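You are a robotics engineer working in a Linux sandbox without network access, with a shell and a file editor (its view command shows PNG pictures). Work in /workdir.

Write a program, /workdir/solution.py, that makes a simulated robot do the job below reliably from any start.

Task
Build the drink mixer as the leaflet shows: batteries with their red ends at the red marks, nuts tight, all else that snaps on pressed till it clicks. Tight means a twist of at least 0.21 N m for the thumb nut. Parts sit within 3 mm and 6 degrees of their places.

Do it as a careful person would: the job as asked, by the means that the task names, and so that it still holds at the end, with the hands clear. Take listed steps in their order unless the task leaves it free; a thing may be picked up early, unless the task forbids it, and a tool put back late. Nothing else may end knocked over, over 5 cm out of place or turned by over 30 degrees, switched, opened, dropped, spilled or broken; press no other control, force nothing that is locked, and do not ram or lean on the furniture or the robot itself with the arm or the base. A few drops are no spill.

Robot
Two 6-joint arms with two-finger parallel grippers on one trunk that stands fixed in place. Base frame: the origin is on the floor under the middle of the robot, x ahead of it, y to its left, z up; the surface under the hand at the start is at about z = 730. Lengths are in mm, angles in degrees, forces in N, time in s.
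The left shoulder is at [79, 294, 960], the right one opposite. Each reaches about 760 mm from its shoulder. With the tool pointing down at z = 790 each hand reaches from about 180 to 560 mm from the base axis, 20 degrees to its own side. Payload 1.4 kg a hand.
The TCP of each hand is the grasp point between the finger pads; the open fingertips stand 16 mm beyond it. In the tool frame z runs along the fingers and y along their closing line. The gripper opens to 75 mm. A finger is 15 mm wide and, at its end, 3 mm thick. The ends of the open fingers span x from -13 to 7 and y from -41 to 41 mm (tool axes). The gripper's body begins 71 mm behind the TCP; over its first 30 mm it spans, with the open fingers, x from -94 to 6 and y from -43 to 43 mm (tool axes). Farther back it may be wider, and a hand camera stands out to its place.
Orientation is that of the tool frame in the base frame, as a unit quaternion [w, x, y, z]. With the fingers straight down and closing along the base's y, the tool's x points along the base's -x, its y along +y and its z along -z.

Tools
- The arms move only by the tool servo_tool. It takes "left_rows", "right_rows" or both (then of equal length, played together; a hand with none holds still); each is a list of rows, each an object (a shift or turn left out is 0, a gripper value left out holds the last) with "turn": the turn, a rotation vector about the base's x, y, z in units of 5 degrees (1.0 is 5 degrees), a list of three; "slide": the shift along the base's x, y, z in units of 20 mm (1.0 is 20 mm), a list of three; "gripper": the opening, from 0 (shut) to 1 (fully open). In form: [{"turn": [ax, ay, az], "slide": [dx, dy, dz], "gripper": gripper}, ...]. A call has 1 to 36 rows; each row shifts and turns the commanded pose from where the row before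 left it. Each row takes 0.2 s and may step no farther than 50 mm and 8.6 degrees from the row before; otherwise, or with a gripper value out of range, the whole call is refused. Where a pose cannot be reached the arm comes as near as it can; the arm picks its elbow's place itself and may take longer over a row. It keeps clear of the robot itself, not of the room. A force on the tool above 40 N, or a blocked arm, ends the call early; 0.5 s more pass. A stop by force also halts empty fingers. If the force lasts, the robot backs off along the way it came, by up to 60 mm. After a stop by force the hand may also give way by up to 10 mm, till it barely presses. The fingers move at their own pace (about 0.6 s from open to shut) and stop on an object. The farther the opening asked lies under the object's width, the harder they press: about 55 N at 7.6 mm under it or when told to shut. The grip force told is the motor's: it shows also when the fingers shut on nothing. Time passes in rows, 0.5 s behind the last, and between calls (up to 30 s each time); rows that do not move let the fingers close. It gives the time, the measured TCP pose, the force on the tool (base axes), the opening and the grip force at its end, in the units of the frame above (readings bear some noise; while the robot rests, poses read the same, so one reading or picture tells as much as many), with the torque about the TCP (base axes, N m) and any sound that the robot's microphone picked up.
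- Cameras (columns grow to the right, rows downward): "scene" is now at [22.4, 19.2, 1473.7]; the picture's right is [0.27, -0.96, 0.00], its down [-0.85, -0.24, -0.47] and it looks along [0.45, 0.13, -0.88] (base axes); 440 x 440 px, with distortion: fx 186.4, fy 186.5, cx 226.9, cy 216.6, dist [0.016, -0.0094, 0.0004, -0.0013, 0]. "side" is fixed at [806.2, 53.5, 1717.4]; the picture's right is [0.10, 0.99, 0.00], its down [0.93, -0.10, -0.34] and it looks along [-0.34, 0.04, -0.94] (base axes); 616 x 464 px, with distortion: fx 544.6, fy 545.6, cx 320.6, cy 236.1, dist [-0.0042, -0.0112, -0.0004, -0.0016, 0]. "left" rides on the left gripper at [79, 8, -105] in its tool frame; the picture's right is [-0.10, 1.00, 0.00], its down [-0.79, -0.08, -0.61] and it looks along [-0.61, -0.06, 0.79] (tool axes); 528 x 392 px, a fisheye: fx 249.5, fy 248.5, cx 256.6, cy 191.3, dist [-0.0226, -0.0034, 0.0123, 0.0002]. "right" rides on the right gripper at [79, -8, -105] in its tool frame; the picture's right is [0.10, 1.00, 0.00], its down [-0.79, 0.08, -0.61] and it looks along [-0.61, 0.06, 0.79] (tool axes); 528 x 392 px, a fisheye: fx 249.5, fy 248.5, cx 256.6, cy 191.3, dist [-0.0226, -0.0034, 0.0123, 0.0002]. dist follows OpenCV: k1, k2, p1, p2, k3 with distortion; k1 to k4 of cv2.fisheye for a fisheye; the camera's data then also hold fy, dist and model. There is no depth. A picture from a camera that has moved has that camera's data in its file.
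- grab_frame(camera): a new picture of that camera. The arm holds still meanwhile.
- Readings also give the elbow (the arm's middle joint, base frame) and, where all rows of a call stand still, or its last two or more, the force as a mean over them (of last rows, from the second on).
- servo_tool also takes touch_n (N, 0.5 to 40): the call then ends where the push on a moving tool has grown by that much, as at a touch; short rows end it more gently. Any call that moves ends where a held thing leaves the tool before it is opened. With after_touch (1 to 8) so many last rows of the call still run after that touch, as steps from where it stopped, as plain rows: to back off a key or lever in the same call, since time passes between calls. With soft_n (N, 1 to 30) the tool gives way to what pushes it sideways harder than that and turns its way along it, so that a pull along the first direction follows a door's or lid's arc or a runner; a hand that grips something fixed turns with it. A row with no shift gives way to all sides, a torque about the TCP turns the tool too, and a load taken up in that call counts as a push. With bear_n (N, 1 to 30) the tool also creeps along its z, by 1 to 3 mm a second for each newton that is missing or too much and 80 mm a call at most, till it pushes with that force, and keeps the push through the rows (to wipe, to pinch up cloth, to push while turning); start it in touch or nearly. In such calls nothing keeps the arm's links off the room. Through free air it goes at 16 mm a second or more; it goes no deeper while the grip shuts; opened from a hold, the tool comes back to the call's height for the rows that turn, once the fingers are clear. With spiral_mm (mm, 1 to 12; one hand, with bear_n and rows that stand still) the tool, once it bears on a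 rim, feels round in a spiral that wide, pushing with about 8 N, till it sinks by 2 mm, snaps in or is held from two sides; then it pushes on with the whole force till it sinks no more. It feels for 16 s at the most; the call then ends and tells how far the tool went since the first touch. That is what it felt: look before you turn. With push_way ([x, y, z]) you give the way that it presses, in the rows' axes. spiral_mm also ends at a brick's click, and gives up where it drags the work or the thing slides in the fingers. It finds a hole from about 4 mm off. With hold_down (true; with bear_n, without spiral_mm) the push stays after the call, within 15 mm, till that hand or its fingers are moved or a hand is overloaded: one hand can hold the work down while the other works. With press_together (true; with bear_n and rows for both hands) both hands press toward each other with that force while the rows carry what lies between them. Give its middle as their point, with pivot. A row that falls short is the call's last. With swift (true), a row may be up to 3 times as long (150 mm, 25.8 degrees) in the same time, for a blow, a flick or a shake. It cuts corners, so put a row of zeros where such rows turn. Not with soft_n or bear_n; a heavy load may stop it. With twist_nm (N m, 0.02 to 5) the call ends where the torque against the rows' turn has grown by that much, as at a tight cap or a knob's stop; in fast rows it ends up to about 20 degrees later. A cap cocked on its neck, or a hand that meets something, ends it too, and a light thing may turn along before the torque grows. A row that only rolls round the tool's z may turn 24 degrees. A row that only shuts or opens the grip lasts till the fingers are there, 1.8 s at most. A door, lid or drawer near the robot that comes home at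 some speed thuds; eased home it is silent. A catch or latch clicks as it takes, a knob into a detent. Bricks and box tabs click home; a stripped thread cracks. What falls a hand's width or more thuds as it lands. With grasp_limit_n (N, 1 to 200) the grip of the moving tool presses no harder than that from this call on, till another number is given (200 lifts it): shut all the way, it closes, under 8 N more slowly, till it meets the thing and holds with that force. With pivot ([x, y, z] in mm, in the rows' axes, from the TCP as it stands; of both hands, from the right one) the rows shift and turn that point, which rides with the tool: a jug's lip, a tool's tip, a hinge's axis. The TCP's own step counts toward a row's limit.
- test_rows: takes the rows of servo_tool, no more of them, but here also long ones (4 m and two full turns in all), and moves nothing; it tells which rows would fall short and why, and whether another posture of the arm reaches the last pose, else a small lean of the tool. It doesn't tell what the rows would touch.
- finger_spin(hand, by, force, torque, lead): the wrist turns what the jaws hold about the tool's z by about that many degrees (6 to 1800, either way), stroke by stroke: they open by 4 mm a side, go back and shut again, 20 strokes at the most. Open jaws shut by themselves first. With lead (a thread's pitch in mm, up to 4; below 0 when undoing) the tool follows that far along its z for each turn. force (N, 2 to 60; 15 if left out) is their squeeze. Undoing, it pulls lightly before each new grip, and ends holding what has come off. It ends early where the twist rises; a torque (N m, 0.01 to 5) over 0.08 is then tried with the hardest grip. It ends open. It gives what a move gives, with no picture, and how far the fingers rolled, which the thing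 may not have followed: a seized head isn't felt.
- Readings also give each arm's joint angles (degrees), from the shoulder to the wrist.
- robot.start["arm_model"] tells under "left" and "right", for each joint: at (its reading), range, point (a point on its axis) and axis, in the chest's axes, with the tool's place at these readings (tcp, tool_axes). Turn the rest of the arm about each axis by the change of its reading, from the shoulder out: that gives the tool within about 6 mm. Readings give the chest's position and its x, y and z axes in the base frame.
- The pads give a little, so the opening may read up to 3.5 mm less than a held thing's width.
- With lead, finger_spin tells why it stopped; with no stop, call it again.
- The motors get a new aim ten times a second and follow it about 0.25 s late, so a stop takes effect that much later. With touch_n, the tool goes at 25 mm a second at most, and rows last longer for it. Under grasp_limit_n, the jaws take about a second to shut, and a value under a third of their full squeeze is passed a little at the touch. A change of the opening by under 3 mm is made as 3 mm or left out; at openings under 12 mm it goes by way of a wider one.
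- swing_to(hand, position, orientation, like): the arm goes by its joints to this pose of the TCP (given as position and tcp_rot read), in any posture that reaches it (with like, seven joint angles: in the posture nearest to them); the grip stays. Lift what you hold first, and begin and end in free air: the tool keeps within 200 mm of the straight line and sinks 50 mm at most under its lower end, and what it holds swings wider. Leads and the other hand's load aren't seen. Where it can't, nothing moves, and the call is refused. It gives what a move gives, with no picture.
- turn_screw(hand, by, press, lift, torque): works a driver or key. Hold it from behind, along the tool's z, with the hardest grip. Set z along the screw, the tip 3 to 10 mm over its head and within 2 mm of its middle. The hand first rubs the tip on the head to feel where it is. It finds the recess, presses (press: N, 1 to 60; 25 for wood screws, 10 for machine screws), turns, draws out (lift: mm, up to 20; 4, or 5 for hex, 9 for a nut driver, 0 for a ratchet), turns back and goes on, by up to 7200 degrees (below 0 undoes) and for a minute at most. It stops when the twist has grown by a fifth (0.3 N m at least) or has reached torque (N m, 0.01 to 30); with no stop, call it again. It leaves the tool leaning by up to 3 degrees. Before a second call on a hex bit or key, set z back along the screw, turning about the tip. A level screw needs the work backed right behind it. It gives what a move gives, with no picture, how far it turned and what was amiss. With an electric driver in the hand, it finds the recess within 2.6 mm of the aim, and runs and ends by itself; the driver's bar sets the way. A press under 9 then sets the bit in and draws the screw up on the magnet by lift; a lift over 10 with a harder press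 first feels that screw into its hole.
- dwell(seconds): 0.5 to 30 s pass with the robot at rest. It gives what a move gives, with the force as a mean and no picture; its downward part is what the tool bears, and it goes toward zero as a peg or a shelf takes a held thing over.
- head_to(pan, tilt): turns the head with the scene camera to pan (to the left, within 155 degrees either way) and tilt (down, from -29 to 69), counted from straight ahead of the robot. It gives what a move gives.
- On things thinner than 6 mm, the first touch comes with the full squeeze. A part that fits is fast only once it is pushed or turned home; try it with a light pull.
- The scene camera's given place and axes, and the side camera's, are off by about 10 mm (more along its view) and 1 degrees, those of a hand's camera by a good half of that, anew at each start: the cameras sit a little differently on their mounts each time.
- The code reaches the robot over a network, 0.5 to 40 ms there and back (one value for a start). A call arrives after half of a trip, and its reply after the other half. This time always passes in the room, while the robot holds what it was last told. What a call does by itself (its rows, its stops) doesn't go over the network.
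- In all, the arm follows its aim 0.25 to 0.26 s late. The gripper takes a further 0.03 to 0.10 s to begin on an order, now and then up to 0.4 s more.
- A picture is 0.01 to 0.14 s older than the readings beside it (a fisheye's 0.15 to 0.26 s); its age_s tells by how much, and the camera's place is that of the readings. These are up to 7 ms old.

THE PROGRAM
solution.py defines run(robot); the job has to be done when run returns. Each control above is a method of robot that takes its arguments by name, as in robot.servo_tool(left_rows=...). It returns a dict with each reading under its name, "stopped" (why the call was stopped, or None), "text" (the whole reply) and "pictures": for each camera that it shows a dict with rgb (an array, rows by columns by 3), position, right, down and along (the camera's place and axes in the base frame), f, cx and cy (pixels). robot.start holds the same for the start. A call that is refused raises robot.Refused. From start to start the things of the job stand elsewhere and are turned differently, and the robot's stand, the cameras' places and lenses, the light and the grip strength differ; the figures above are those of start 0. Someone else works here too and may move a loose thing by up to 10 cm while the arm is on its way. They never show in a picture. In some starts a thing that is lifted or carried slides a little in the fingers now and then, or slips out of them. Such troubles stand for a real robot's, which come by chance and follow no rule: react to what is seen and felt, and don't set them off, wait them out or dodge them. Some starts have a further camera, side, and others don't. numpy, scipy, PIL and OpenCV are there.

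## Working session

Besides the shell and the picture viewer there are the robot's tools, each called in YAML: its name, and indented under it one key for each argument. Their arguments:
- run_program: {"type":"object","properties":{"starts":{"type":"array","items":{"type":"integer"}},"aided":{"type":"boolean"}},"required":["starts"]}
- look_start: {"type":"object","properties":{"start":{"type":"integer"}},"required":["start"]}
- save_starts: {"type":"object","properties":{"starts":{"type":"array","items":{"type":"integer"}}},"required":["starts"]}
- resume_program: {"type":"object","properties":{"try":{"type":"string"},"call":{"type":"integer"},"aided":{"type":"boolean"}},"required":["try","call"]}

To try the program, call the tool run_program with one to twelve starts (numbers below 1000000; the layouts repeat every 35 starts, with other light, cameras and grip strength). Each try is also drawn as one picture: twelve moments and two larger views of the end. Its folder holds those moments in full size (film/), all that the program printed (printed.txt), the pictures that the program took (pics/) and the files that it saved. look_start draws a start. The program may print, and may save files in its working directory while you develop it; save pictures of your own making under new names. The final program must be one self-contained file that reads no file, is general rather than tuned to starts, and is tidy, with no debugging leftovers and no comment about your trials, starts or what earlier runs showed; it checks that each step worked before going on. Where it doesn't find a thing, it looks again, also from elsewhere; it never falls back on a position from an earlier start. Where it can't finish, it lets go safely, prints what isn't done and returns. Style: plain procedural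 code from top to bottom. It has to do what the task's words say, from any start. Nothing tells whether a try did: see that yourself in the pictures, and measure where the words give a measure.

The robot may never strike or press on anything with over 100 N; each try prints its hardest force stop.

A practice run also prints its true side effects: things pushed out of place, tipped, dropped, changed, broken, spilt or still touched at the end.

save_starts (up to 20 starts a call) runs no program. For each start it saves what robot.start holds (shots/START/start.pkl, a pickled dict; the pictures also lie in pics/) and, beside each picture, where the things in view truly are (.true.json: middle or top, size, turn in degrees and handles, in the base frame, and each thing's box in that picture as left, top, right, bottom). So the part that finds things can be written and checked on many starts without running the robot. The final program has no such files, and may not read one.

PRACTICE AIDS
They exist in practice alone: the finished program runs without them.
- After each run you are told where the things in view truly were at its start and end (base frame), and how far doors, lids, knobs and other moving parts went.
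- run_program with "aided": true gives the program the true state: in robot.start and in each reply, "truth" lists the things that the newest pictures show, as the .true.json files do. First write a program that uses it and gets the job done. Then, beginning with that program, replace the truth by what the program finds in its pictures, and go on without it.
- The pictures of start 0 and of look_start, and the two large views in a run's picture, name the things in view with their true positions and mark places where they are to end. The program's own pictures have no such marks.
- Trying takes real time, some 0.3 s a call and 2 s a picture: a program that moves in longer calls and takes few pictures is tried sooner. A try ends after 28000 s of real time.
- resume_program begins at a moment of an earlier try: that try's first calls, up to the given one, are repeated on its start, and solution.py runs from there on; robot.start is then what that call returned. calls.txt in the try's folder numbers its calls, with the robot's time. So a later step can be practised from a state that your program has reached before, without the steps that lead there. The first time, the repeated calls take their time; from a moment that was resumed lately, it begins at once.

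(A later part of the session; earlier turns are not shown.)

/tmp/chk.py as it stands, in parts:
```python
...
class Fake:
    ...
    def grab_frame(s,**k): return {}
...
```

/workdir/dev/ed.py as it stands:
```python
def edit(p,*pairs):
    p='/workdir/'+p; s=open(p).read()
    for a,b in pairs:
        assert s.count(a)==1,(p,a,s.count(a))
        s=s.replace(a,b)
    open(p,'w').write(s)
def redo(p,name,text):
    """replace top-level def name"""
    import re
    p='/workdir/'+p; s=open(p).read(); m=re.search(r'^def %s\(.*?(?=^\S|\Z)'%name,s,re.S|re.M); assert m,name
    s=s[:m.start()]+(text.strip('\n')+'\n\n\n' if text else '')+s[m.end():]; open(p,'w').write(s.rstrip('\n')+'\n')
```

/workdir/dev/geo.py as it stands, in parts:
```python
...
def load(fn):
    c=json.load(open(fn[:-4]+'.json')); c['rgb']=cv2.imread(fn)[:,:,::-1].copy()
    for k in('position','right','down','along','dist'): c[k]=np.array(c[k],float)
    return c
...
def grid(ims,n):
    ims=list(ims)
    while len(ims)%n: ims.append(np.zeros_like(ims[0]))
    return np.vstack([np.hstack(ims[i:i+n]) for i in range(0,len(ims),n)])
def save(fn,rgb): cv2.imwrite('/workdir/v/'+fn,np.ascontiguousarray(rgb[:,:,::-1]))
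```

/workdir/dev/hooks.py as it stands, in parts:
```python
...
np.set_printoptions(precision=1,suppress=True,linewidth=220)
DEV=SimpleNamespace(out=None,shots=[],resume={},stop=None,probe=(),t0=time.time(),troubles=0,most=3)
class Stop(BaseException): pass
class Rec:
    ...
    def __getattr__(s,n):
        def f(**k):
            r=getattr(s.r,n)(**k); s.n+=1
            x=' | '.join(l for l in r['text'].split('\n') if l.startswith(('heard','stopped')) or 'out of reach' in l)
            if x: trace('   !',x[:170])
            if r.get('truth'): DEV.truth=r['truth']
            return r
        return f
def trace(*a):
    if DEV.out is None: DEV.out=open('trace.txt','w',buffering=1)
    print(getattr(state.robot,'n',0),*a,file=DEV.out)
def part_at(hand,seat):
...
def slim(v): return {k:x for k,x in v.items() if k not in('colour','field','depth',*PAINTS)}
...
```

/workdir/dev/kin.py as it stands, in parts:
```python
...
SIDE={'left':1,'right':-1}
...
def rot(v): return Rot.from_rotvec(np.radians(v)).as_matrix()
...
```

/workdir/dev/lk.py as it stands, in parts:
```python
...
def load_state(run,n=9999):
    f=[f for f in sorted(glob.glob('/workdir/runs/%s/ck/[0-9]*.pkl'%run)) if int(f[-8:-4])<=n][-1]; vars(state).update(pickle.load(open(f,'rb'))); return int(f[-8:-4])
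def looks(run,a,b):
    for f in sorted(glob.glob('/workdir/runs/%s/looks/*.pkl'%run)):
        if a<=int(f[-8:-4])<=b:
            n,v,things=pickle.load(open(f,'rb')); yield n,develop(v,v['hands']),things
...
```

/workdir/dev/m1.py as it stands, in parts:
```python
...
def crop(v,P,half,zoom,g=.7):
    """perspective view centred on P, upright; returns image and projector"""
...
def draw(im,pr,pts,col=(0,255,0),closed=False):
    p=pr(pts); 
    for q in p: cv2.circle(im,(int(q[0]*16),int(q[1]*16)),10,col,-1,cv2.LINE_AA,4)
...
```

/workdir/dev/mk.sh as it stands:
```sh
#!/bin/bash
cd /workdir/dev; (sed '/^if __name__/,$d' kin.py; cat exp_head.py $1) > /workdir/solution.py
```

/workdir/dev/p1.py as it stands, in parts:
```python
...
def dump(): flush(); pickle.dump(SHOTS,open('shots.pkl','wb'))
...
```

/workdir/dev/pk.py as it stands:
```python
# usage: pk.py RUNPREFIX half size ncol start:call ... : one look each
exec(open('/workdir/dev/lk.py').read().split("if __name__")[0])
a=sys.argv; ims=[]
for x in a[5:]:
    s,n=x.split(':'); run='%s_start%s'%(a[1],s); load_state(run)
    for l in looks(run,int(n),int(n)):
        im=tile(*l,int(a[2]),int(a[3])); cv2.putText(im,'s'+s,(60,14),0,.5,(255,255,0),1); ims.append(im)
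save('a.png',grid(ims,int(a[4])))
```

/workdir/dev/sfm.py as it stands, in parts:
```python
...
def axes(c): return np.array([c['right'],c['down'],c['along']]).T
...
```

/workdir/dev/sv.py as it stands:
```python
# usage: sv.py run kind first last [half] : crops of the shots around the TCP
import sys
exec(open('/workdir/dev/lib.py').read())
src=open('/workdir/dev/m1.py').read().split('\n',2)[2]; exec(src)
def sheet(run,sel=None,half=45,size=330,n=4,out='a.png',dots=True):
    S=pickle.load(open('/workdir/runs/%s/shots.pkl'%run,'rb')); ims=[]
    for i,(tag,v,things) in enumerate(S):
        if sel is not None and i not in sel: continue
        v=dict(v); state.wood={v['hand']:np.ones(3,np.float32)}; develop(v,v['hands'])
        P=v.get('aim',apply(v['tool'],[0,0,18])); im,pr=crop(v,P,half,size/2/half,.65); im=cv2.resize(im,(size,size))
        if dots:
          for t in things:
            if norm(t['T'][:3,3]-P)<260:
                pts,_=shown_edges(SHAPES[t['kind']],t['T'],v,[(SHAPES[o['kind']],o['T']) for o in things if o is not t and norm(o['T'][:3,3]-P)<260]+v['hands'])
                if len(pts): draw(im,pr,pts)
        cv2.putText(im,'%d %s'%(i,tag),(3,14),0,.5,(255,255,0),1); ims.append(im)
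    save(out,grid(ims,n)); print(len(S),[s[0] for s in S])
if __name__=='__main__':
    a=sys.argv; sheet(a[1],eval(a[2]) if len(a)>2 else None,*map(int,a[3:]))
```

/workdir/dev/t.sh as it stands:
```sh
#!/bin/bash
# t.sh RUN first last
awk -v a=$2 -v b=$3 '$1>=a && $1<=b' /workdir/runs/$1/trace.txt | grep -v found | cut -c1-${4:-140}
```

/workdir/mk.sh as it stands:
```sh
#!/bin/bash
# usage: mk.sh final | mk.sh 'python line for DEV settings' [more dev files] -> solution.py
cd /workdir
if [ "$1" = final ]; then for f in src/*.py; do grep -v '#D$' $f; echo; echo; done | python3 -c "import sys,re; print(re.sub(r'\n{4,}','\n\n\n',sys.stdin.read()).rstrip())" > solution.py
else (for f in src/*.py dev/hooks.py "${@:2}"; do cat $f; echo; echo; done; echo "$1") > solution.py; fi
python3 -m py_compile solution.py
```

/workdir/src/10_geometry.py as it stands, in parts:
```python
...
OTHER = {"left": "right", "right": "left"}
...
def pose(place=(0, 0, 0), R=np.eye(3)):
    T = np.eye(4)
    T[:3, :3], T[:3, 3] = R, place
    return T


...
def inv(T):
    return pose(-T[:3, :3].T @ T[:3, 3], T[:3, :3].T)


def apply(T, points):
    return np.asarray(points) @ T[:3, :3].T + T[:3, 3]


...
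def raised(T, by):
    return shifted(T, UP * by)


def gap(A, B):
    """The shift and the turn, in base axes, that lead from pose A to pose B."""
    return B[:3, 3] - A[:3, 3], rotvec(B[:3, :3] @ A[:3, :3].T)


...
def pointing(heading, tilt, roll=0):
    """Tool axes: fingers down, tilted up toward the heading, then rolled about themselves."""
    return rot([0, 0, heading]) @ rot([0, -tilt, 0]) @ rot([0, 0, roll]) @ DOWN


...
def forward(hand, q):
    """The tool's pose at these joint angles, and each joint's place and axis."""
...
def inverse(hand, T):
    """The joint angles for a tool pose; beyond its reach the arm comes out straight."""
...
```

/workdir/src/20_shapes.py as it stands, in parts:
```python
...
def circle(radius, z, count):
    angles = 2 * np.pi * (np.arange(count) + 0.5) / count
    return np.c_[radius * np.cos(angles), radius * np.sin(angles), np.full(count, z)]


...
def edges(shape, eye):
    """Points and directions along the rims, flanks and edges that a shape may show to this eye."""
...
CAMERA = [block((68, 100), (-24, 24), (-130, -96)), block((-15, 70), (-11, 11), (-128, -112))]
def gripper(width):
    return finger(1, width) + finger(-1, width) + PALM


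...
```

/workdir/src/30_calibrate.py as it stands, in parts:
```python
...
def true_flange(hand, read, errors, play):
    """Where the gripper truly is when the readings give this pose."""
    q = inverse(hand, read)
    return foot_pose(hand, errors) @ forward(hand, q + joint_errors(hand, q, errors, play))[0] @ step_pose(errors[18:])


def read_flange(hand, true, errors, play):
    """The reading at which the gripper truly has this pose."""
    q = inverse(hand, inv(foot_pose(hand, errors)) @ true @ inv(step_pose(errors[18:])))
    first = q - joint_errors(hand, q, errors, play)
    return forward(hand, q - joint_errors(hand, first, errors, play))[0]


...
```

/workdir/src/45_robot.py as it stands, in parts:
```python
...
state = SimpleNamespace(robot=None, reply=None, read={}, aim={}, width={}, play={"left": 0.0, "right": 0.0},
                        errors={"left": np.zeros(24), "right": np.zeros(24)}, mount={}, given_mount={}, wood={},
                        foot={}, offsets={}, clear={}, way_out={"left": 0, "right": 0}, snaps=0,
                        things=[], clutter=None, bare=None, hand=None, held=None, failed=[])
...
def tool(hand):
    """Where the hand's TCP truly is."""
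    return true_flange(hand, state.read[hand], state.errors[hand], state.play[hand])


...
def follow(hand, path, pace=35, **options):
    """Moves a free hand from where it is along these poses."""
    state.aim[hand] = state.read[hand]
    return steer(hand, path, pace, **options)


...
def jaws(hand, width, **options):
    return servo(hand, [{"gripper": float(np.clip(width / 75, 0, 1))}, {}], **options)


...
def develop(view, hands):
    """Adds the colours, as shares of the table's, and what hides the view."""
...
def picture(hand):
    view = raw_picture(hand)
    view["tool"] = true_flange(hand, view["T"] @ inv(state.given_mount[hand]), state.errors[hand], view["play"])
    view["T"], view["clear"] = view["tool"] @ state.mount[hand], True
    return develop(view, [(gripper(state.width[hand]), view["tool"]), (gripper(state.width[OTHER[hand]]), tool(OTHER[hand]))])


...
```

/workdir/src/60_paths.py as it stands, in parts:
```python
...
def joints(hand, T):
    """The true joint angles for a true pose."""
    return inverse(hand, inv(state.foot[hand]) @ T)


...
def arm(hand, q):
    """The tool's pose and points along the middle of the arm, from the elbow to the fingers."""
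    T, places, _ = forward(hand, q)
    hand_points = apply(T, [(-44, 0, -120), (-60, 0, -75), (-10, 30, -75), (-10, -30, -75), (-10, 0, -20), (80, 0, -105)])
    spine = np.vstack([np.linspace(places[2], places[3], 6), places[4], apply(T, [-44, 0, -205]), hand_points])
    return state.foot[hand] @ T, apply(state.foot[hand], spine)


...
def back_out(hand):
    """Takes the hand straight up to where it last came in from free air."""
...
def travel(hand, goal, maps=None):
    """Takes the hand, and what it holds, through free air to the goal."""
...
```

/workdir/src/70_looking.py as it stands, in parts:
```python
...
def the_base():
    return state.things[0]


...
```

View /workdir/v/a.png

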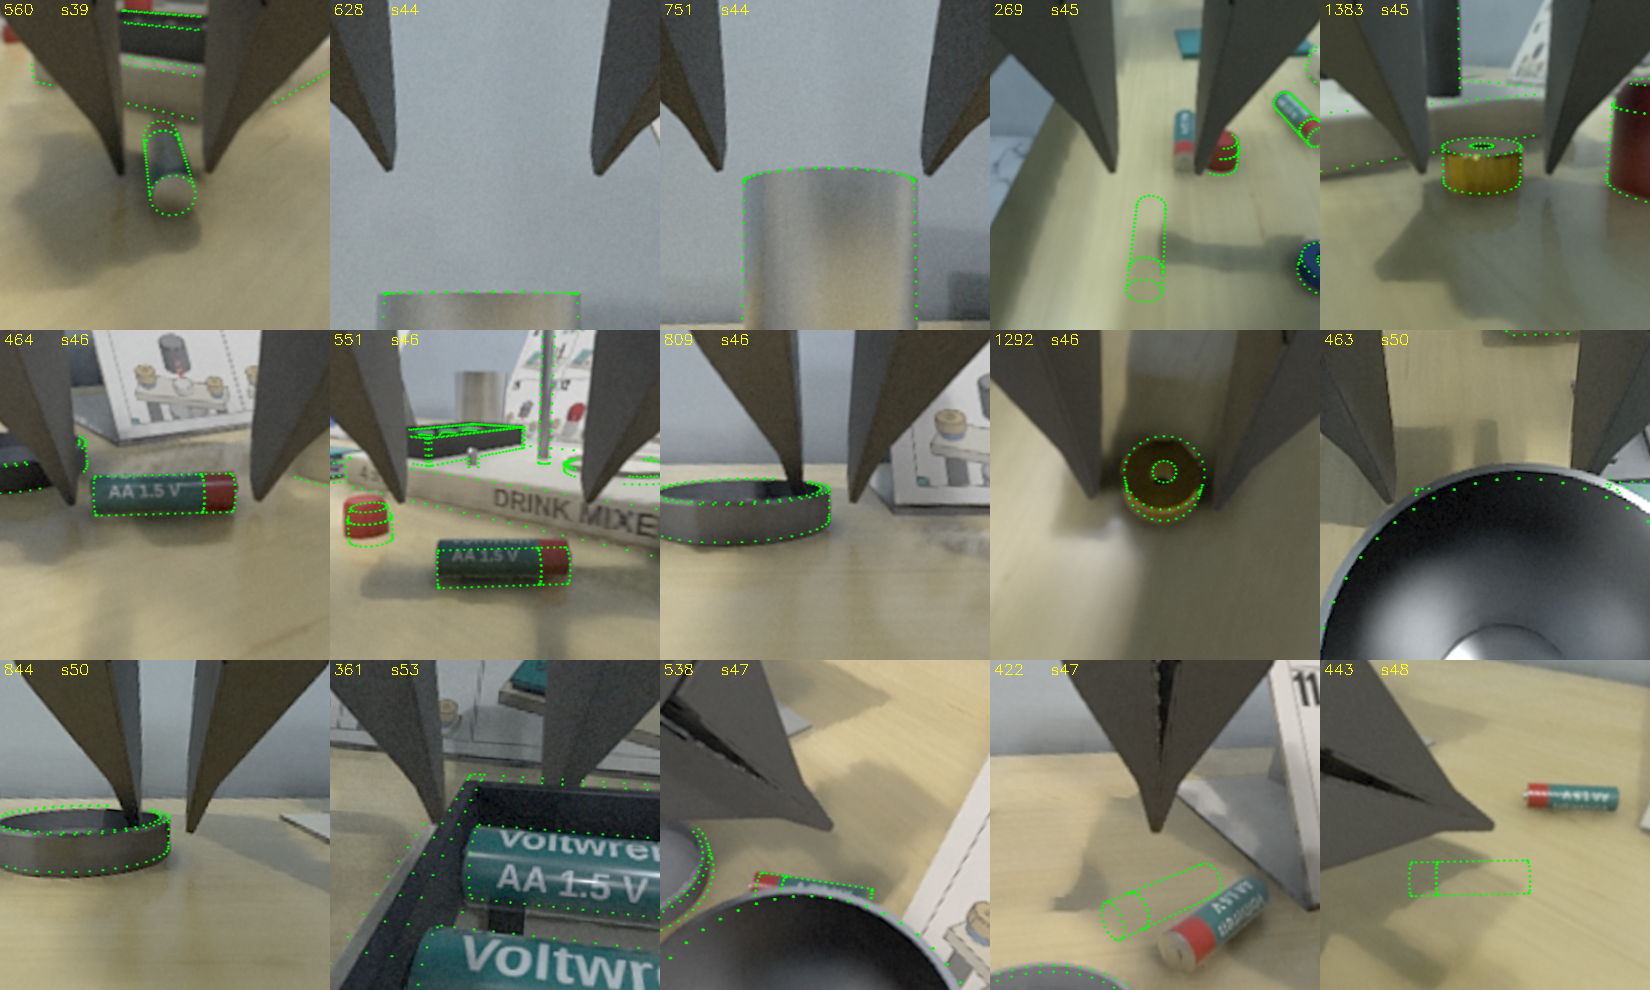

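```bash
cd /workdir && for s in 38 39 50 53; do grep -B4 "TROUBLE.*held back" runs/029_start$s/trace.txt | sed "s/^/$s: /" | cut -c1-150; done; python3 dev/pk.py 029 70 330 5 $(for x in 38:1480 39:977 50:543 53:483 53:682; do s=${x%:*}; n=${x#*:}; echo $s:$(ls runs/029_start$s/looks | sed 's/.pkl//' | awk -v n=$n '$1+0<=n{l=$1+0}END{print l}'); done)
```

```text
38: 1462    ! left hand out of reach, approached as far as the arm can: row 35 (row 35: joint 4 at its end (1 is at the shoulder); short by 3.0 mm and
38: 1462   stroke 12 169 [  1.6 -10.4  -0.8] 159.0 [-0.45, -0.44, 0.05]
38: 1472   not tight [0. 6. 3. 5. 7. 6.]
38: 1480   held back [-25.   25.4  -6.8] [ 6.2  6.5 -1.3] [2.9, -1.4, -2.8]
38: 1480 TROUBLE the hand is held back @ fit_nuts tighten settle
39: 968 CK 1239s cpu 233s
39: 968 MOVE knob [650.1  19.8] to [510. 140.] ('left', 9) tilt 42 ease 29
39: 972   fit knob [ 6.8 -4.8 -0.1] [ 0.  0. -0.] m 0.22 c 0.76
39: 977   held back [ 27.4 -12.8  44.2] [-2.2 -5.5  0.8] [2.8, -1.3, 0.3]
39: 977 TROUBLE the hand is held back @ fit_next move_away relocate pick grasp settle
50: 532   in hand [ 0.2  0.4 -0. ] [-0.1 -0.   0.3] m 0.40
50: 534   in hand [0.4 0.4 3.9] [-0.   2.3  0. ] m 0.63 0.23 0.23 0.23
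50: 538   in hand [0.2 0.1 0.5] [ 0.2  0.9 -0.3] m 0.64 0.64 0.28 0.34
50: 543   held back [-15.1   8.9 -11.7] [ 2.   2.8 -0.3] [-0.6, 1.9, 1.7]
50: 543 TROUBLE the hand is held back @ fit_next move_away relocate set_down settle
53: 472 CK 672s cpu 108s
53: 472 JOB knob [337.5  69. ] [-26. -50.] ('left', 3) tilt 10 15 315 merit 54
53: 476   fit knob [-1.6  1.7  0.2] [-0.  0.  0.] m 0.44 c 0.97
53: 483   held back [-8.4  7.3 -4.8] [ 1.4  1.8 -0.7] [-0.7, 1.1, 1.0]
53: 483 TROUBLE the hand is held back @ fit_next pick grasp settle
53: --
53: 668   in hand [-0.1  0.1 -0.2] [ 0.4  0.2 -0.1] m 0.48 0.29 0.21 0.28
53: 675   in hand [-0.1  0.  -0.1] [ 0.1  0.4 -0.1] m 0.48 0.24 0.22 0.27
53: 675   base [-1.2 -0.4  0.9] [0.1 0.  0. ] m 0.57
53: 682   held back [-2.4  1.7 -6.1] [ 0.5  0.4 -0. ] [3.6, -4.2, -0.7]
53: 682 TROUBLE the hand is held back @ fit_next mount <genexpr> insert settle
```

View /workdir/v/a.png

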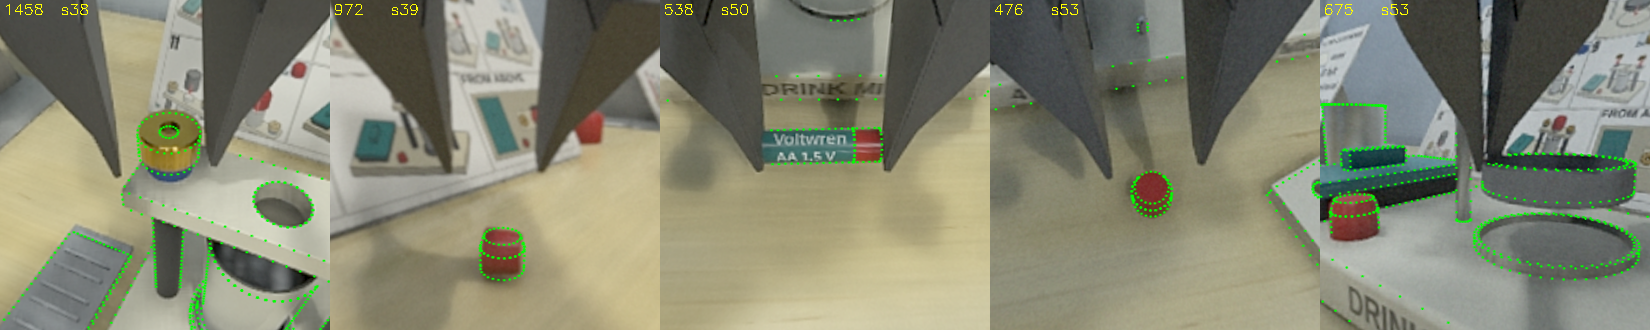

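```bash
cd /workdir && grep -E "^ *(47[4-9]|48[0-3])\b" runs/029_start53/calls.txt | cut -c1-330; ls runs/029_start53/pics | tail -3; head -c 600 runs/029_start53/printed.txt
```

```text
474 630.8 s servo_tool
475 634.5 s servo_tool
476 634.5 s grab_frame
477 635.5 s servo_tool
478 636.7 s servo_tool
479 637.6 s servo_tool
480 638.6 s servo_tool
481 639.5 s servo_tool
482 640.7 s servo_tool
483 641.6 s servo_tool
895_left.png
903_left.json
903_left.png
Trouble: the knob is not where it was
Trouble: the hand is held back
Trouble: the hand is held back
Trouble: the fingers missed the dish
Trouble: the fingers missed the dish
stopped for a look
```

```bash
cd /workdir && dev/t.sh 029_start53 470 484 300; dev/t.sh 029_start50 520 545 300;  dev/t.sh 029_start39 968 978 300; dev/t.sh 029_start38 1395 1482 330
```

```text
472   fit knob [ 0.6 -0.5  0.5] [0. 0. 0.] m 0.44 c 0.81
472 CK 672s cpu 108s
472 JOB knob [337.5  69. ] [-26. -50.] ('left', 3) tilt 10 15 315 merit 54
476   fit knob [-1.6  1.7  0.2] [-0.  0.  0.] m 0.44 c 0.97
483   held back [-8.4  7.3 -4.8] [ 1.4  1.8 -0.7] [-0.7, 1.1, 1.0]
483 TROUBLE the hand is held back @ fit_next pick grasp settle
520   fit battery [0.5 1.1 0. ] [0.  0.1 0.3] m 0.59 c 1.09
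523   fit battery [-0.1  0.2  0.3] [ 0.   0.1 -0.1] m 0.45 c 1.09
530   fit battery [-0.1  0.  -0. ] [0.  0.2 0.1] m 0.43 c 1.09
531   shut battery [-0.7 -0.4 -0. ] [ 0.4 -0.1  0.1] w 49.0
532   in hand [ 0.2  0.4 -0. ] [-0.1 -0.   0.3] m 0.40
534   in hand [0.4 0.4 3.9] [-0.   2.3  0. ] m 0.63 0.23 0.23 0.23
538   in hand [0.2 0.1 0.5] [ 0.2  0.9 -0.3] m 0.64 0.64 0.28 0.34
543   held back [-15.1   8.9 -11.7] [ 2.   2.8 -0.3] [-0.6, 1.9, 1.7]
543 TROUBLE the hand is held back @ fit_next move_away relocate set_down settle
968 CK 1239s cpu 233s
968 MOVE knob [650.1  19.8] to [510. 140.] ('left', 9) tilt 42 ease 29
972   fit knob [ 6.8 -4.8 -0.1] [ 0.  0. -0.] m 0.22 c 0.76
977   held back [ 27.4 -12.8  44.2] [-2.2 -5.5  0.8] [2.8, -1.3, 0.3]
977 TROUBLE the hand is held back @ fit_next move_away relocate pick grasp settle
977 END 1252s cpu 234s
1397   stroke 5 179 [ 2.4 -8.5 -0.1] 162.891786212096 [-0.32, -0.21, 0.11]
1409   stroke 6 179 [  4.2 -11.5  -1.4] 162.26897306682466 [-0.59, -0.48, 0.04]
1417   stroke 7 179 [  4.2 -11.3  -0.5] 161.64637070277092 [-0.03, 0.0, 0.08]
1422   base [2.7 1.4 0.4] [-0.  -0.  -1.4] m 0.68
1427   stroke 8 178 [ 2.6 -6.7 -1.1] 161.02490056154537 [-0.85, -0.75, 0.03]
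1428    ! left hand out of reach, approached as far as the arm can: row 1 (row 1: joint 4 at its end (1 is at the shoulder); short by 0.0 mm and 3.0 degrees)
1434   stroke 9 178 [  3.6 -10.2  -0.2] 160.40744112347969 [-0.37, -0.34, 0.08]
1442   stroke 10 179 [  3.7 -11.   -1.3] 159.7887053346212 [-0.43, -0.4, 0.04]
1453   stroke 11 174 [  4.6 -14.   -0.1] 159.16750917306652 [-0.26, -0.34, 0.03]
1458   base [ 4.9  2.1 -0.5] [-0.   0.  -2.4] m 0.69
1462    ! left hand out of reach, approached as far as the arm can: row 35 (row 35: joint 4 at its end (1 is at the shoulder); short by 3.0 mm and 5.0 degrees)
1462   stroke 12 169 [  1.6 -10.4  -0.8] 159.0 [-0.45, -0.44, 0.05]
1472   not tight [0. 6. 3. 5. 7. 6.]
1480   held back [-25.   25.4  -6.8] [ 6.2  6.5 -1.3] [2.9, -1.4, -2.8]
1480 TROUBLE the hand is held back @ fit_nuts tighten settle
```

```bash
cd /workdir && cat > /tmp/hb.py <<'E'
exec(open('/workdir/dev/lk.py').read().split("if __name__")[0])
for s,n in ((53,476),(50,538),(39,972),(53,675)):
    run='029_start%d'%s; load_state(run,n)
    for k,v,things in looks(run,n,n):
        h=v['hand']; print(s,n,h,'read',v['read'][:3,3],'q',inverse(h,v['read']),'true',v['tool'][:3,3],joints(h,v['tool']),'off',state.offsets[h], 'other',state.read[OTHER[h]][:3,3])
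        print('   roundtrip',*gap(v['read'],read_flange(h,true_flange(h,v['read'],state.errors[h],0),state.errors[h],0)))
E
python3 /tmp/hb.py; grep -h "stroke" runs/025_start2/trace.txt | cut -c1-90 | head -8; grep -h "stroke" runs/029_start4[56]/trace.txt | cut -c1-90 | awk 'NR%3==0'
```

```text
53 476 left read [334.4  64.8 795.5] q [33.75 44.77 88.01 55.12 84.05 36.22] true [336.95  69.41 795.42] [33.65 45.23 87.57 55.36 84.82 32.59] off [-0.08  0.8  -0.89  0.69  0.63 -2.67] other [ 224.9 -433.7  979.9]
   roundtrip [ 0.  0. -0.] [0. 0. 0.]
50 538 left read [331.5  31.9 782.4] q [37.75 48.98 83.28 54.44 83.48 37.94] true [333.06  37.86 780.14] [37.77 49.47 84.05 53.93 84.73 37.16] off [ 0.36  0.94  0.19  0.04  1.15 -0.98] other [ 399.2 -334.8  969.7]
   roundtrip [-0.  0. -0.] [0. 0. 0.]
39 972 left read [653.6   5.1 809.8] q [ 24.17  74.25  34.48  26.8   77.02 -15.44] true [647.23  29.76 797.  ] [ 22.52  74.88  36.34  29.76  74.8  -16.34] off [-1.45  1.38  0.55  3.25 -2.19 -0.74] other [ 403.1 -338.2  970.1]
   roundtrip [-0.  0. -0.] [ 0.  0. -0.]
53 675 left read [457.9  -7.6 801.8] q [ 48.41  63.29  53.89  66.56 137.54  99.55] true [455.29  -5.4  800.96] [ 48.56  63.74  53.85  66.79 137.8   96.33] off [-0.08  0.8  -0.89  0.69  0.63 -2.67] other [ 224.6 -433.3  981.5]
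   roundtrip [-0.  0. -0.] [0. 0. 0.]
1530   stroke 0 180 [ 2.2  3.7 -0.5] 166.0 [-0.23, 0.33, 0.02]
1537   stroke 1 179 [ 1.   3.  -1.5] 165.37649948170946 [-0.04, -0.02, 0.08]
1544   stroke 2 179 [1.6 3.5 0.1] 164.7537531786869 [-0.23, 0.27, 0.06]
1551   stroke 3 179 [ 1.7  3.6 -0.8] 164.1306258076871 [-0.2, 0.14, 0.04]
1558   stroke 4 180 [ 0.7  2.9 -0.3] 163.50904887282132 [-0.31, 0.77, 0.08]
1565   stroke 5 179 [ 1.3  2.9 -1.2] 162.88547646274876 [-0.11, 0.09, 0.06]
1575   stroke 6 180 [ 1.8  3.2 -0.3] 162.2630043938671 [-0.1, 0.1, 0.06]
1582   stroke 7 179 [-0.2  2.5 -0.7] 161.63861908692817 [-0.23, 0.55, 0.07]
1264   stroke 2 180 [-3.4  1.2 -0. ] 164.75297889297465 [-0.08, 0.05, 0.05]
1291   stroke 5 179 [-4.2  1.8 -0.4] 162.88122667224155 [-0.03, -0.01, 0.09]
1317   stroke 8 179 [-4.1  1.4  0.1] 161.01289767460528 [-0.58, -0.65, 0.04]
1345   stroke 11 170 [-2.2  0.7 -1.3] 159.14355817999768 [-0.44, -0.34, -0.07]
```

```bash
cd /workdir && python3 - <<'E'
exec(open('dev/ed.py').read())
edit('dev/hooks.py',("""            if x: trace('   !',x[:170])
""","""            if x: trace('   !',x[:170])
            if n=='servo_tool':
                if DEV.log is None: DEV.log=open('servo.txt','w',buffering=1)
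                for h in SIDE:
                    rows=k.get(h+'_rows')
                    if rows: print(s.n,h[0],len(rows),20*np.sum([x.get('slide',[0,0,0]) for x in rows],0),5*np.sum([x.get('turn',[0,0,0]) for x in rows],0),'->',np.array(r[h+'_position']),np.array(r[h+'_joint angles']),np.array(r[h+'_wrist_force']),r[h+'_gripper_width'],'%.1f'%r['t'],file=DEV.log)
"""),("out=None,","out=None,log=None,"))
E
./mk.sh "DEV.most=0; DEV.resume='/workdir/runs/029_start53/ck/0472.pkl'; DEV.stop=lambda: state.robot.n>480"
```

```text
(no output)
```

resume_program:
  try: "029_start53"
  call: 472

```text
start 53: the program ran to its end; ended at 642 s after 12 calls; force stops 0; side effects: mx base is still touched; picture: runs/030_start53/film.png
truly, at the start (base frame, mm): mixer base middle [481.0, 26.0, 815.0], turned -89.0 degrees; drip dish middle [573.0, 291.0, 736.0], turned -93.0 degrees; steel beaker middle [529.0, 214.0, 775.0], turned -90.0 degrees; motor bridge middle [267.0, -39.0, 736.0], turned -161.0 degrees; post sleeve middle [425.0, -297.0, 795.0], turned -90.0 degrees; buffer ring middle [299.0, 351.0, 734.0], turned 27.0 degrees; post sleeve middle [475.0, -297.0, 795.0], turned -90.0 degrees; buffer ring middle [616.0, -132.0, 734.0], turned 85.0 degrees; whisk middle [640.0, -227.0, 786.0], turned -178.0 degrees; mixer battery middle [289.0, 208.0, 737.0], turned 116.0 degrees; mixer battery middle [345.0, 172.0, 737.0], turned -109.0 degrees; mixer battery middle [289.0, 104.0, 737.0], turned -34.0 degrees; mixer battery middle [284.0, 277.0, 737.0], turned 178.0 degrees; thumb nut middle [331.0, -176.0, 737.0], turned -122.0 degrees; thumb nut middle [535.0, -240.0, 737.0], turned -4.0 degrees; battery cover middle [441.0,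 301.0, 740.0], turned -97.0 degrees
truly, at the end (base frame, mm): mixer base middle [481.0, 26.0, 815.0], turned -89.0 degrees; drip dish middle [573.0, 291.0, 736.0], turned -93.0 degrees; steel beaker middle [527.0, 220.0, 775.0], turned -90.0 degrees; motor bridge middle [267.0, -39.0, 736.0], turned -161.0 degrees; post sleeve middle [425.0, -297.0, 795.0], turned -90.0 degrees; buffer ring middle [299.0, 351.0, 734.0], turned 27.0 degrees; post sleeve middle [475.0, -297.0, 795.0], turned -90.0 degrees; buffer ring middle [616.0, -132.0, 734.0], turned 85.0 degrees; whisk middle [640.0, -227.0, 786.0], turned -178.0 degrees; mixer battery middle [521.0, 113.0, 761.0], turned -89.0 degrees; mixer battery middle [466.0, 112.0, 761.0], turned -90.0 degrees; mixer battery middle [494.0, 113.0, 762.0], turned -90.0 degrees; mixer battery middle [438.0, 112.0, 762.0], turned -89.0 degrees; thumb nut middle [331.0, -176.0, 737.0], turned -122.0 degrees; thumb nut middle [535.0, -240.0, 737.0], turned -4.0 degrees; battery cover middle [441.0, 301.0, 740.0], turned -97.0 degrees
Trouble: the hand is held back
stopped for a look
```

```bash
cd /workdir && cat runs/030_start53/servo.txt | cut -c1-170; cat runs/030_start53/trace.txt
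```

```text
473 l 2 [0 0 0] [0 0 0] -> [327.4  67.9 784.1] [ 41.9  23.5   0.  125.4  10.1  99.3  28.7] [-1.1 -0.1 -1.3] 35.3 629.6
474 l 15 [ 7.  -3.6 11.1] [ 5.  33.2 14.4] -> [336.   62.5 798.1] [33.8 45.1  0.  86.9 56.  83.8 36.7] [-0.6  0.   0. ] 35.3 633.2
476 l 2 [-3.1  3.7 -5.7] [0.1 0.5 0.3] -> [333.6  65.9 792.7] [33.4 45.2  0.  88.2 55.  83.5 36.6] [ 0.4  0.4 -0.3] 35.3 634.3
477 l 3 [ -0.8   0.3 -20.2] [ 0.1  0.  -0.1] -> [337.1  63.5 779. ] [33.4 46.5  0.  89.  51.7 83.5 36.6] [-0.5 -0.1  1.5] 35.3 635.4
478 l 2 [-4.2  2.7 -8.5] [ 0.7  0.9 -0. ] -> [338.9  61.6 776. ] [33.5 46.8  0.  89.1 50.6 83.6 36.6] [-2.1  0.   2.7] 35.3 636.4
479 l 2 [-6.3  4.2 -5.4] [ 1.2  1.6 -0.1] -> [338.8  61.3 775.5] [33.6 47.   0.  88.9 50.8 83.7 36.6] [-1.   0.2  3.7] 35.3 637.3
480 l 2 [-6.6  4.1 -4.9] [1.  1.5 0. ] -> [339.5  60.7 774.7] [33.7 47.3  0.  88.4 50.9 83.7 36.5] [-0.6  0.2  4. ] 35.3 638.3
481 l 3 [ 19.5 -13.8  14.5] [-3.1 -4.6 -0.2] -> [340.4  59.4 775.2] [33.7 47.2  0.  88.4 50.7 83.6 36.5] [-1.3  0.6  1.3] 35.3 639.4
482 l 2 [ 0.9 -1.3  0.5] [-0.2 -0.2 -0.1] -> [342.9  57.2 773.6] [33.8 47.5  0.  88.1 50.1 83.5 36.5] [1.  0.3 1.8] 35.3 640.4
483 l 2 [ 2.5 -2.2 -1.6] [-0.5 -0.4 -0.1] -> [345.4  55.4 771.9] [33.8 47.7  0.  88.  49.4 83.5 36.5] [ 0.9 -1.3  0.8] 35.3 641.3
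484 l 2 [ 2.5 -1.8 -1.7] [-0.3 -0.6  0. ] -> [346.7  54.2 771.2] [33.8 48.   0.  87.7 49.3 83.5 36.5] [-0.2  0.   0.8] 35.3 642.3
472 CK 209s cpu 0s
472 CK 209s cpu 0s
472 JOB knob [337.5  69. ] [-26. -50.] ('left', 3) tilt 10 15 315 merit 54
475   fit knob [-1.8  1.6  0.2] [ 0.  0. -0.] m 0.46 c 0.97
484   held back [-14.8  10.7  -0.5] [2.1 2.9 0.2] [-0.2, 0.0, 0.8]
484 TROUBLE the hand is held back @ fit_next pick grasp settle
484 END 217s cpu 2s
```

```bash
cd /workdir && ls runs/030_start53/film | tail -4; python3 - <<'E'
import cv2,glob,numpy as np
fs=sorted(glob.glob('/workdir/runs/030_start53/film/*.png'))
ims=[cv2.imread(f) for f in fs[-3:]]; print([i.shape for i in ims])
h=min(i.shape[0] for i in ims); cv2.imwrite('/workdir/v/a.png',np.hstack([cv2.resize(i,(int(i.shape[1]*560/i.shape[0]),560)) for i in ims[-2:]]))
E
```

```text
08_317s.png
09_417s.png
10_520s.png
11_642s.png
[(400, 640, 3), (400, 640, 3), (400, 640, 3)]
```

View /workdir/v/a.png

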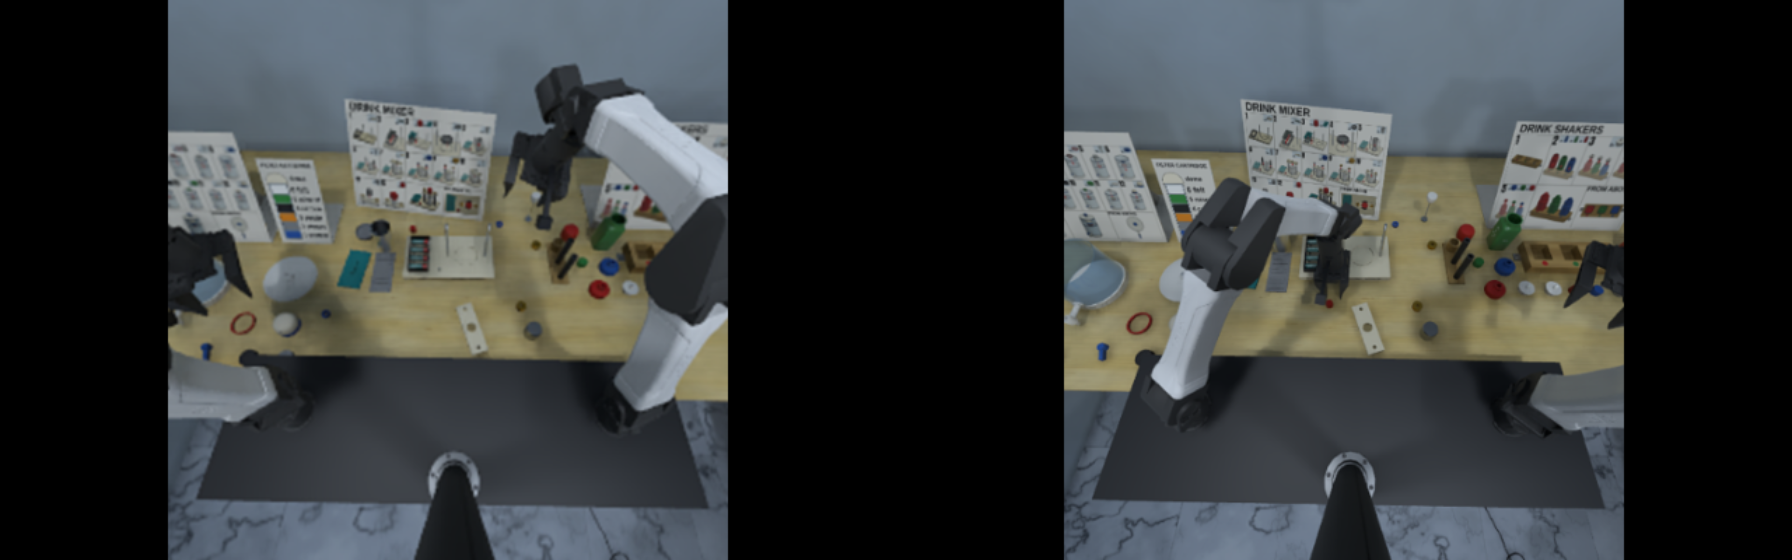

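```bash
cd /workdir && cat > /tmp/hb.py <<'E'
exec(open('/workdir/dev/lk.py').read().split("if __name__")[0])
def tops(T):
    B=the_base()['T']; return apply(inv(T),apply(B,[(-4,0,170),(104,0,170)]))
load_state('029_start53',472)
for q in ([33.4,45.2,88.2,55.,83.5,36.6],[33.4,46.5,89.,51.7,83.5,36.6],[33.7,47.3,88.4,50.9,83.7,36.5],[33.8,48,87.7,49.3,83.5,36.5]):
    T=true_flange('left',forward('left',np.array(q))[0],state.errors['left'],0); print(T[:3,3],tops(T).ravel())
load_state('029_start50',538)
for k,v,things in looks('029_start50',538,538):
    state.things=things
    for dz in (0,-15,-25): print(tops(raised(v['tool'],dz)).ravel())
E
python3 /tmp/hb.py; ls dev v | tr '\n' ' '
```

```text
[336.14  70.9  792.97] [-127.27  -35.1  -129.91 -128.87 -143.08 -129.82]
[339.69  68.6  779.19] [-123.88  -34.15 -140.37 -125.7  -142.12 -139.04]
[342.46  65.27 774.87] [-122.21  -30.17 -142.93 -124.87 -138.12 -141.37]
[348.85  59.57 770.85] [-118.42  -26.59 -143.14 -121.5  -134.49 -139.63]
[-105.57   42.37 -134.86 -103.45  -65.61 -135.03]
[-103.5    42.44 -149.72 -101.38  -65.54 -149.89]
[-102.12   42.48 -159.62 -100.    -65.5  -159.79]
dev: all.sh b1.py b2.py bundle.py cm.py dims.py dry.py dry2.py dry3.py dry4.py e1.py e2.py e3.py e4.py e5.py e6.py e7.py e8.py ed.py exp_head.py f1.py geo.py hooks.py kin.py lay.py layouts.py lib.py lk.py m1.py mk.sh p1.py pk.py poses2.pkl sc.py sfm.py stock.py sv.py t.py t.sh t1.py t2.py t3.py t4.py t5.py t6.py t7.py t8.py t9.py things2.pkl tops.py v6c.pkl  v: a.png all.txt b.png c.png found0.pkl found13.pkl found2.pkl found28.pkl o1.txt o2.txt 
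```

```bash
cd /workdir && cat > dev/e9.py <<'E'
def build():
    back_out('left'); out=[]
    state.hand='left'
    travel('left',pose([340,230,960],pointing(-14,0)))
    for rp in (pose([400,-60,1030],pointing(90,52)),):
        travel('right',rp)
    for lp,w in ((pose([340,230,960],pointing(-14,0)),40),(pose([340,230,960],pointing(-14,0,90)),40),(pose([340,230,960],pointing(-14,0,-90)),75),(pose([420,200,1000],pointing(-14,50)),0),
               (pose([250,180,960],pointing(-35,0)),40),(pose([340,230,990],pointing(-14,0)@rot([40,0,0])),40)):
        jaws('left',w); follow('left',[lp,lp]); v=picture('right'); out.append((slim(v),joints('left',tool('left')),state.width['left'],state.foot['left']))
    state.robot.head_to(pan=25,tilt=50); state.robot.grab_frame(camera='scene')
    pickle.dump(out,open('arm.pkl','wb'))
E
./mk.sh "DEV.most=0; DEV.resume='/workdir/runs/029_start53/ck/0472.pkl'" dev/e9.py
```

```text
(no output)
```

resume_program:
  try: "029_start53"
  call: 472

```text
start 53: the program ran to its end; ended at 664 s after 22 calls; force stops 0; side effects: none; picture: runs/031_start53/film.png
truly, at the start (base frame, mm): mixer base middle [481.0, 26.0, 815.0], turned -89.0 degrees; drip dish middle [573.0, 291.0, 736.0], turned -93.0 degrees; steel beaker middle [529.0, 214.0, 775.0], turned -90.0 degrees; motor bridge middle [267.0, -39.0, 736.0], turned -161.0 degrees; post sleeve middle [425.0, -297.0, 795.0], turned -90.0 degrees; buffer ring middle [299.0, 351.0, 734.0], turned 27.0 degrees; post sleeve middle [475.0, -297.0, 795.0], turned -90.0 degrees; buffer ring middle [616.0, -132.0, 734.0], turned 85.0 degrees; whisk middle [640.0, -227.0, 786.0], turned -178.0 degrees; mixer battery middle [289.0, 208.0, 737.0], turned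 116.0 degrees; mixer battery middle [345.0, 172.0, 737.0], turned -109.0 degrees; mixer battery middle [289.0, 104.0, 737.0], turned -34.0 degrees; mixer battery middle [284.0, 277.0, 737.0], turned 178.0 degrees; thumb nut middle [331.0, -176.0, 737.0], turned -122.0 degrees; thumb nut middle [535.0, -240.0, 737.0], turned -4.0 degrees; battery cover middle [441.0, 301.0, 740.0], turned -97.0 degrees
truly, at the end (base frame, mm): mixer base middle [481.0, 26.0, 815.0], turned -89.0 degrees; drip dish middle [573.0, 291.0, 736.0], turned -93.0 degrees; steel beaker middle [527.0, 220.0, 775.0], turned -90.0 degrees; motor bridge middle [267.0, -39.0, 736.0], turned -161.0 degrees; post sleeve middle [425.0, -297.0, 795.0], turned -90.0 degrees; buffer ring middle [299.0, 351.0, 734.0], turned 27.0 degrees; post sleeve middle [475.0, -297.0, 795.0], turned -90.0 degrees; buffer ring middle [616.0, -132.0, 734.0], turned 85.0 degrees; whisk middle [640.0, -227.0, 786.0], turned -178.0 degrees; mixer battery middle [521.0, 113.0, 761.0], turned -89.0 degrees; mixer battery middle [466.0, 112.0, 761.0], turned -90.0 degrees; mixer battery middle [494.0, 113.0, 762.0], turned -90.0 degrees; mixer battery middle [438.0, 112.0, 762.0], turned -89.0 degrees; thumb nut middle [331.0, -176.0, 737.0], turned -122.0 degrees; thumb nut middle [535.0, -240.0, 737.0], turned -4.0 degrees; battery cover middle [441.0, 301.0, 740.0], turned -97.0 degrees
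```

```bash
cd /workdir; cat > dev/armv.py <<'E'
exec(open('/workdir/dev/lk.py').read().split("if __name__")[0])
load_state('029_start53',472); ims=[]
for v,q,w,foot in pickle.load(open('/workdir/runs/031_start53/arm.pkl','rb')):
    v=develop(v,v['hands']); T,places,axes=forward('left',q); T=foot@T; places=apply(foot,places)
    P=apply(T,[-44,0,-150]); im,pr=crop(v,P,190,1.5,.65); im=cv2.resize(im,(570,570))
    own=apply(inv(T),v['T'][:3,3])
    draw(im,pr,apply(T,edges(gripper(w)+CAMERA,own)[:,:3]))
    if 'wrist_shapes' in globals():
        for sh,F in wrist_shapes(q,foot): 
            pts=apply(F,edges(sh,apply(inv(F),v['T'][:3,3]))[:,:3])
            for p in pr(pts): cv2.circle(im,(int(p[0]),int(p[1])),1,(255,0,255),-1)
    for p in pr(places[2:5]): cv2.circle(im,(int(p[0]),int(p[1])),4,(255,0,0),-1)
    ax=foot[:3,:3]@axes[4]
    for p in pr(places[4]+np.outer(np.arange(-100,101,20),ax)): cv2.circle(im,(int(p[0]),int(p[1])),2,(255,255,0),-1)
    ims.append(im)
save('a.png',grid(ims,3))
E
python3 dev/armv.py
```

```text
(no output)
```

View /workdir/v/a.png

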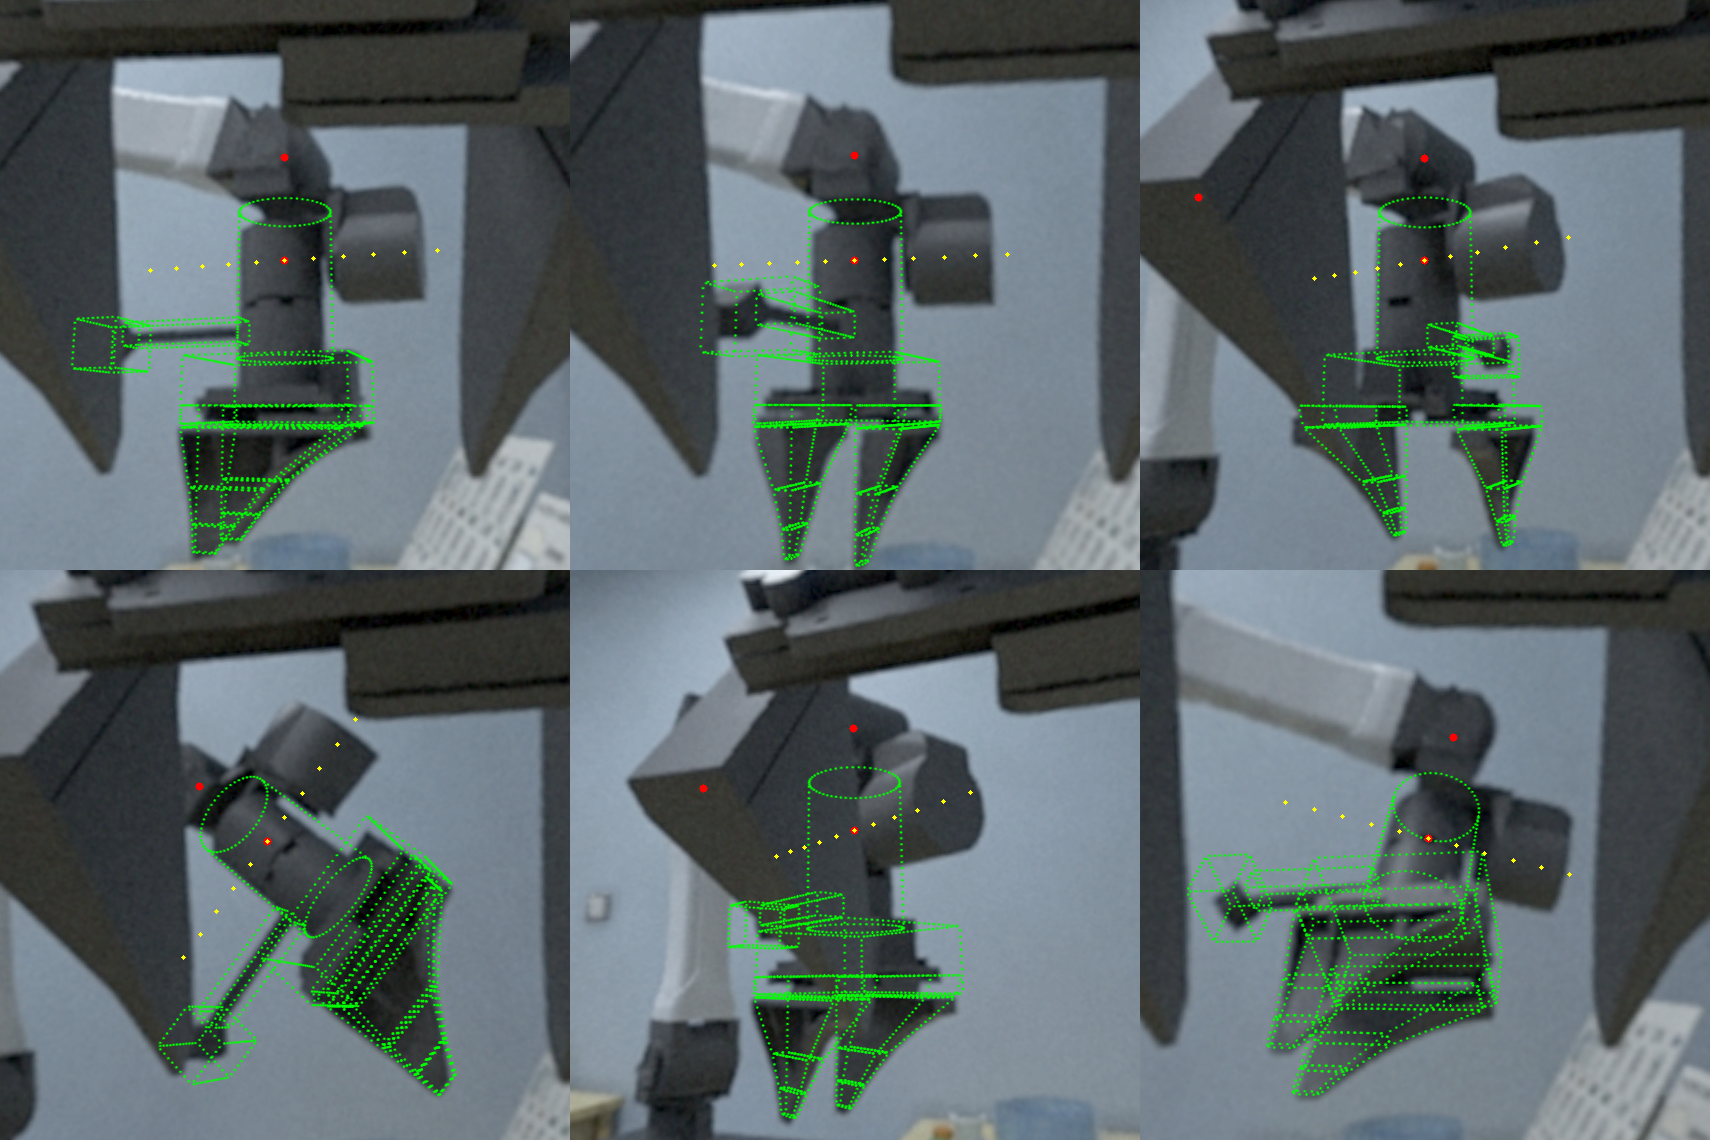

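```bash
cd /workdir && ./mk.sh "DEV.most=0; DEV.resume='/workdir/runs/029_start39/ck/0968.pkl'; DEV.stop=lambda: state.robot.n>975"
```

```text
(no output)
```

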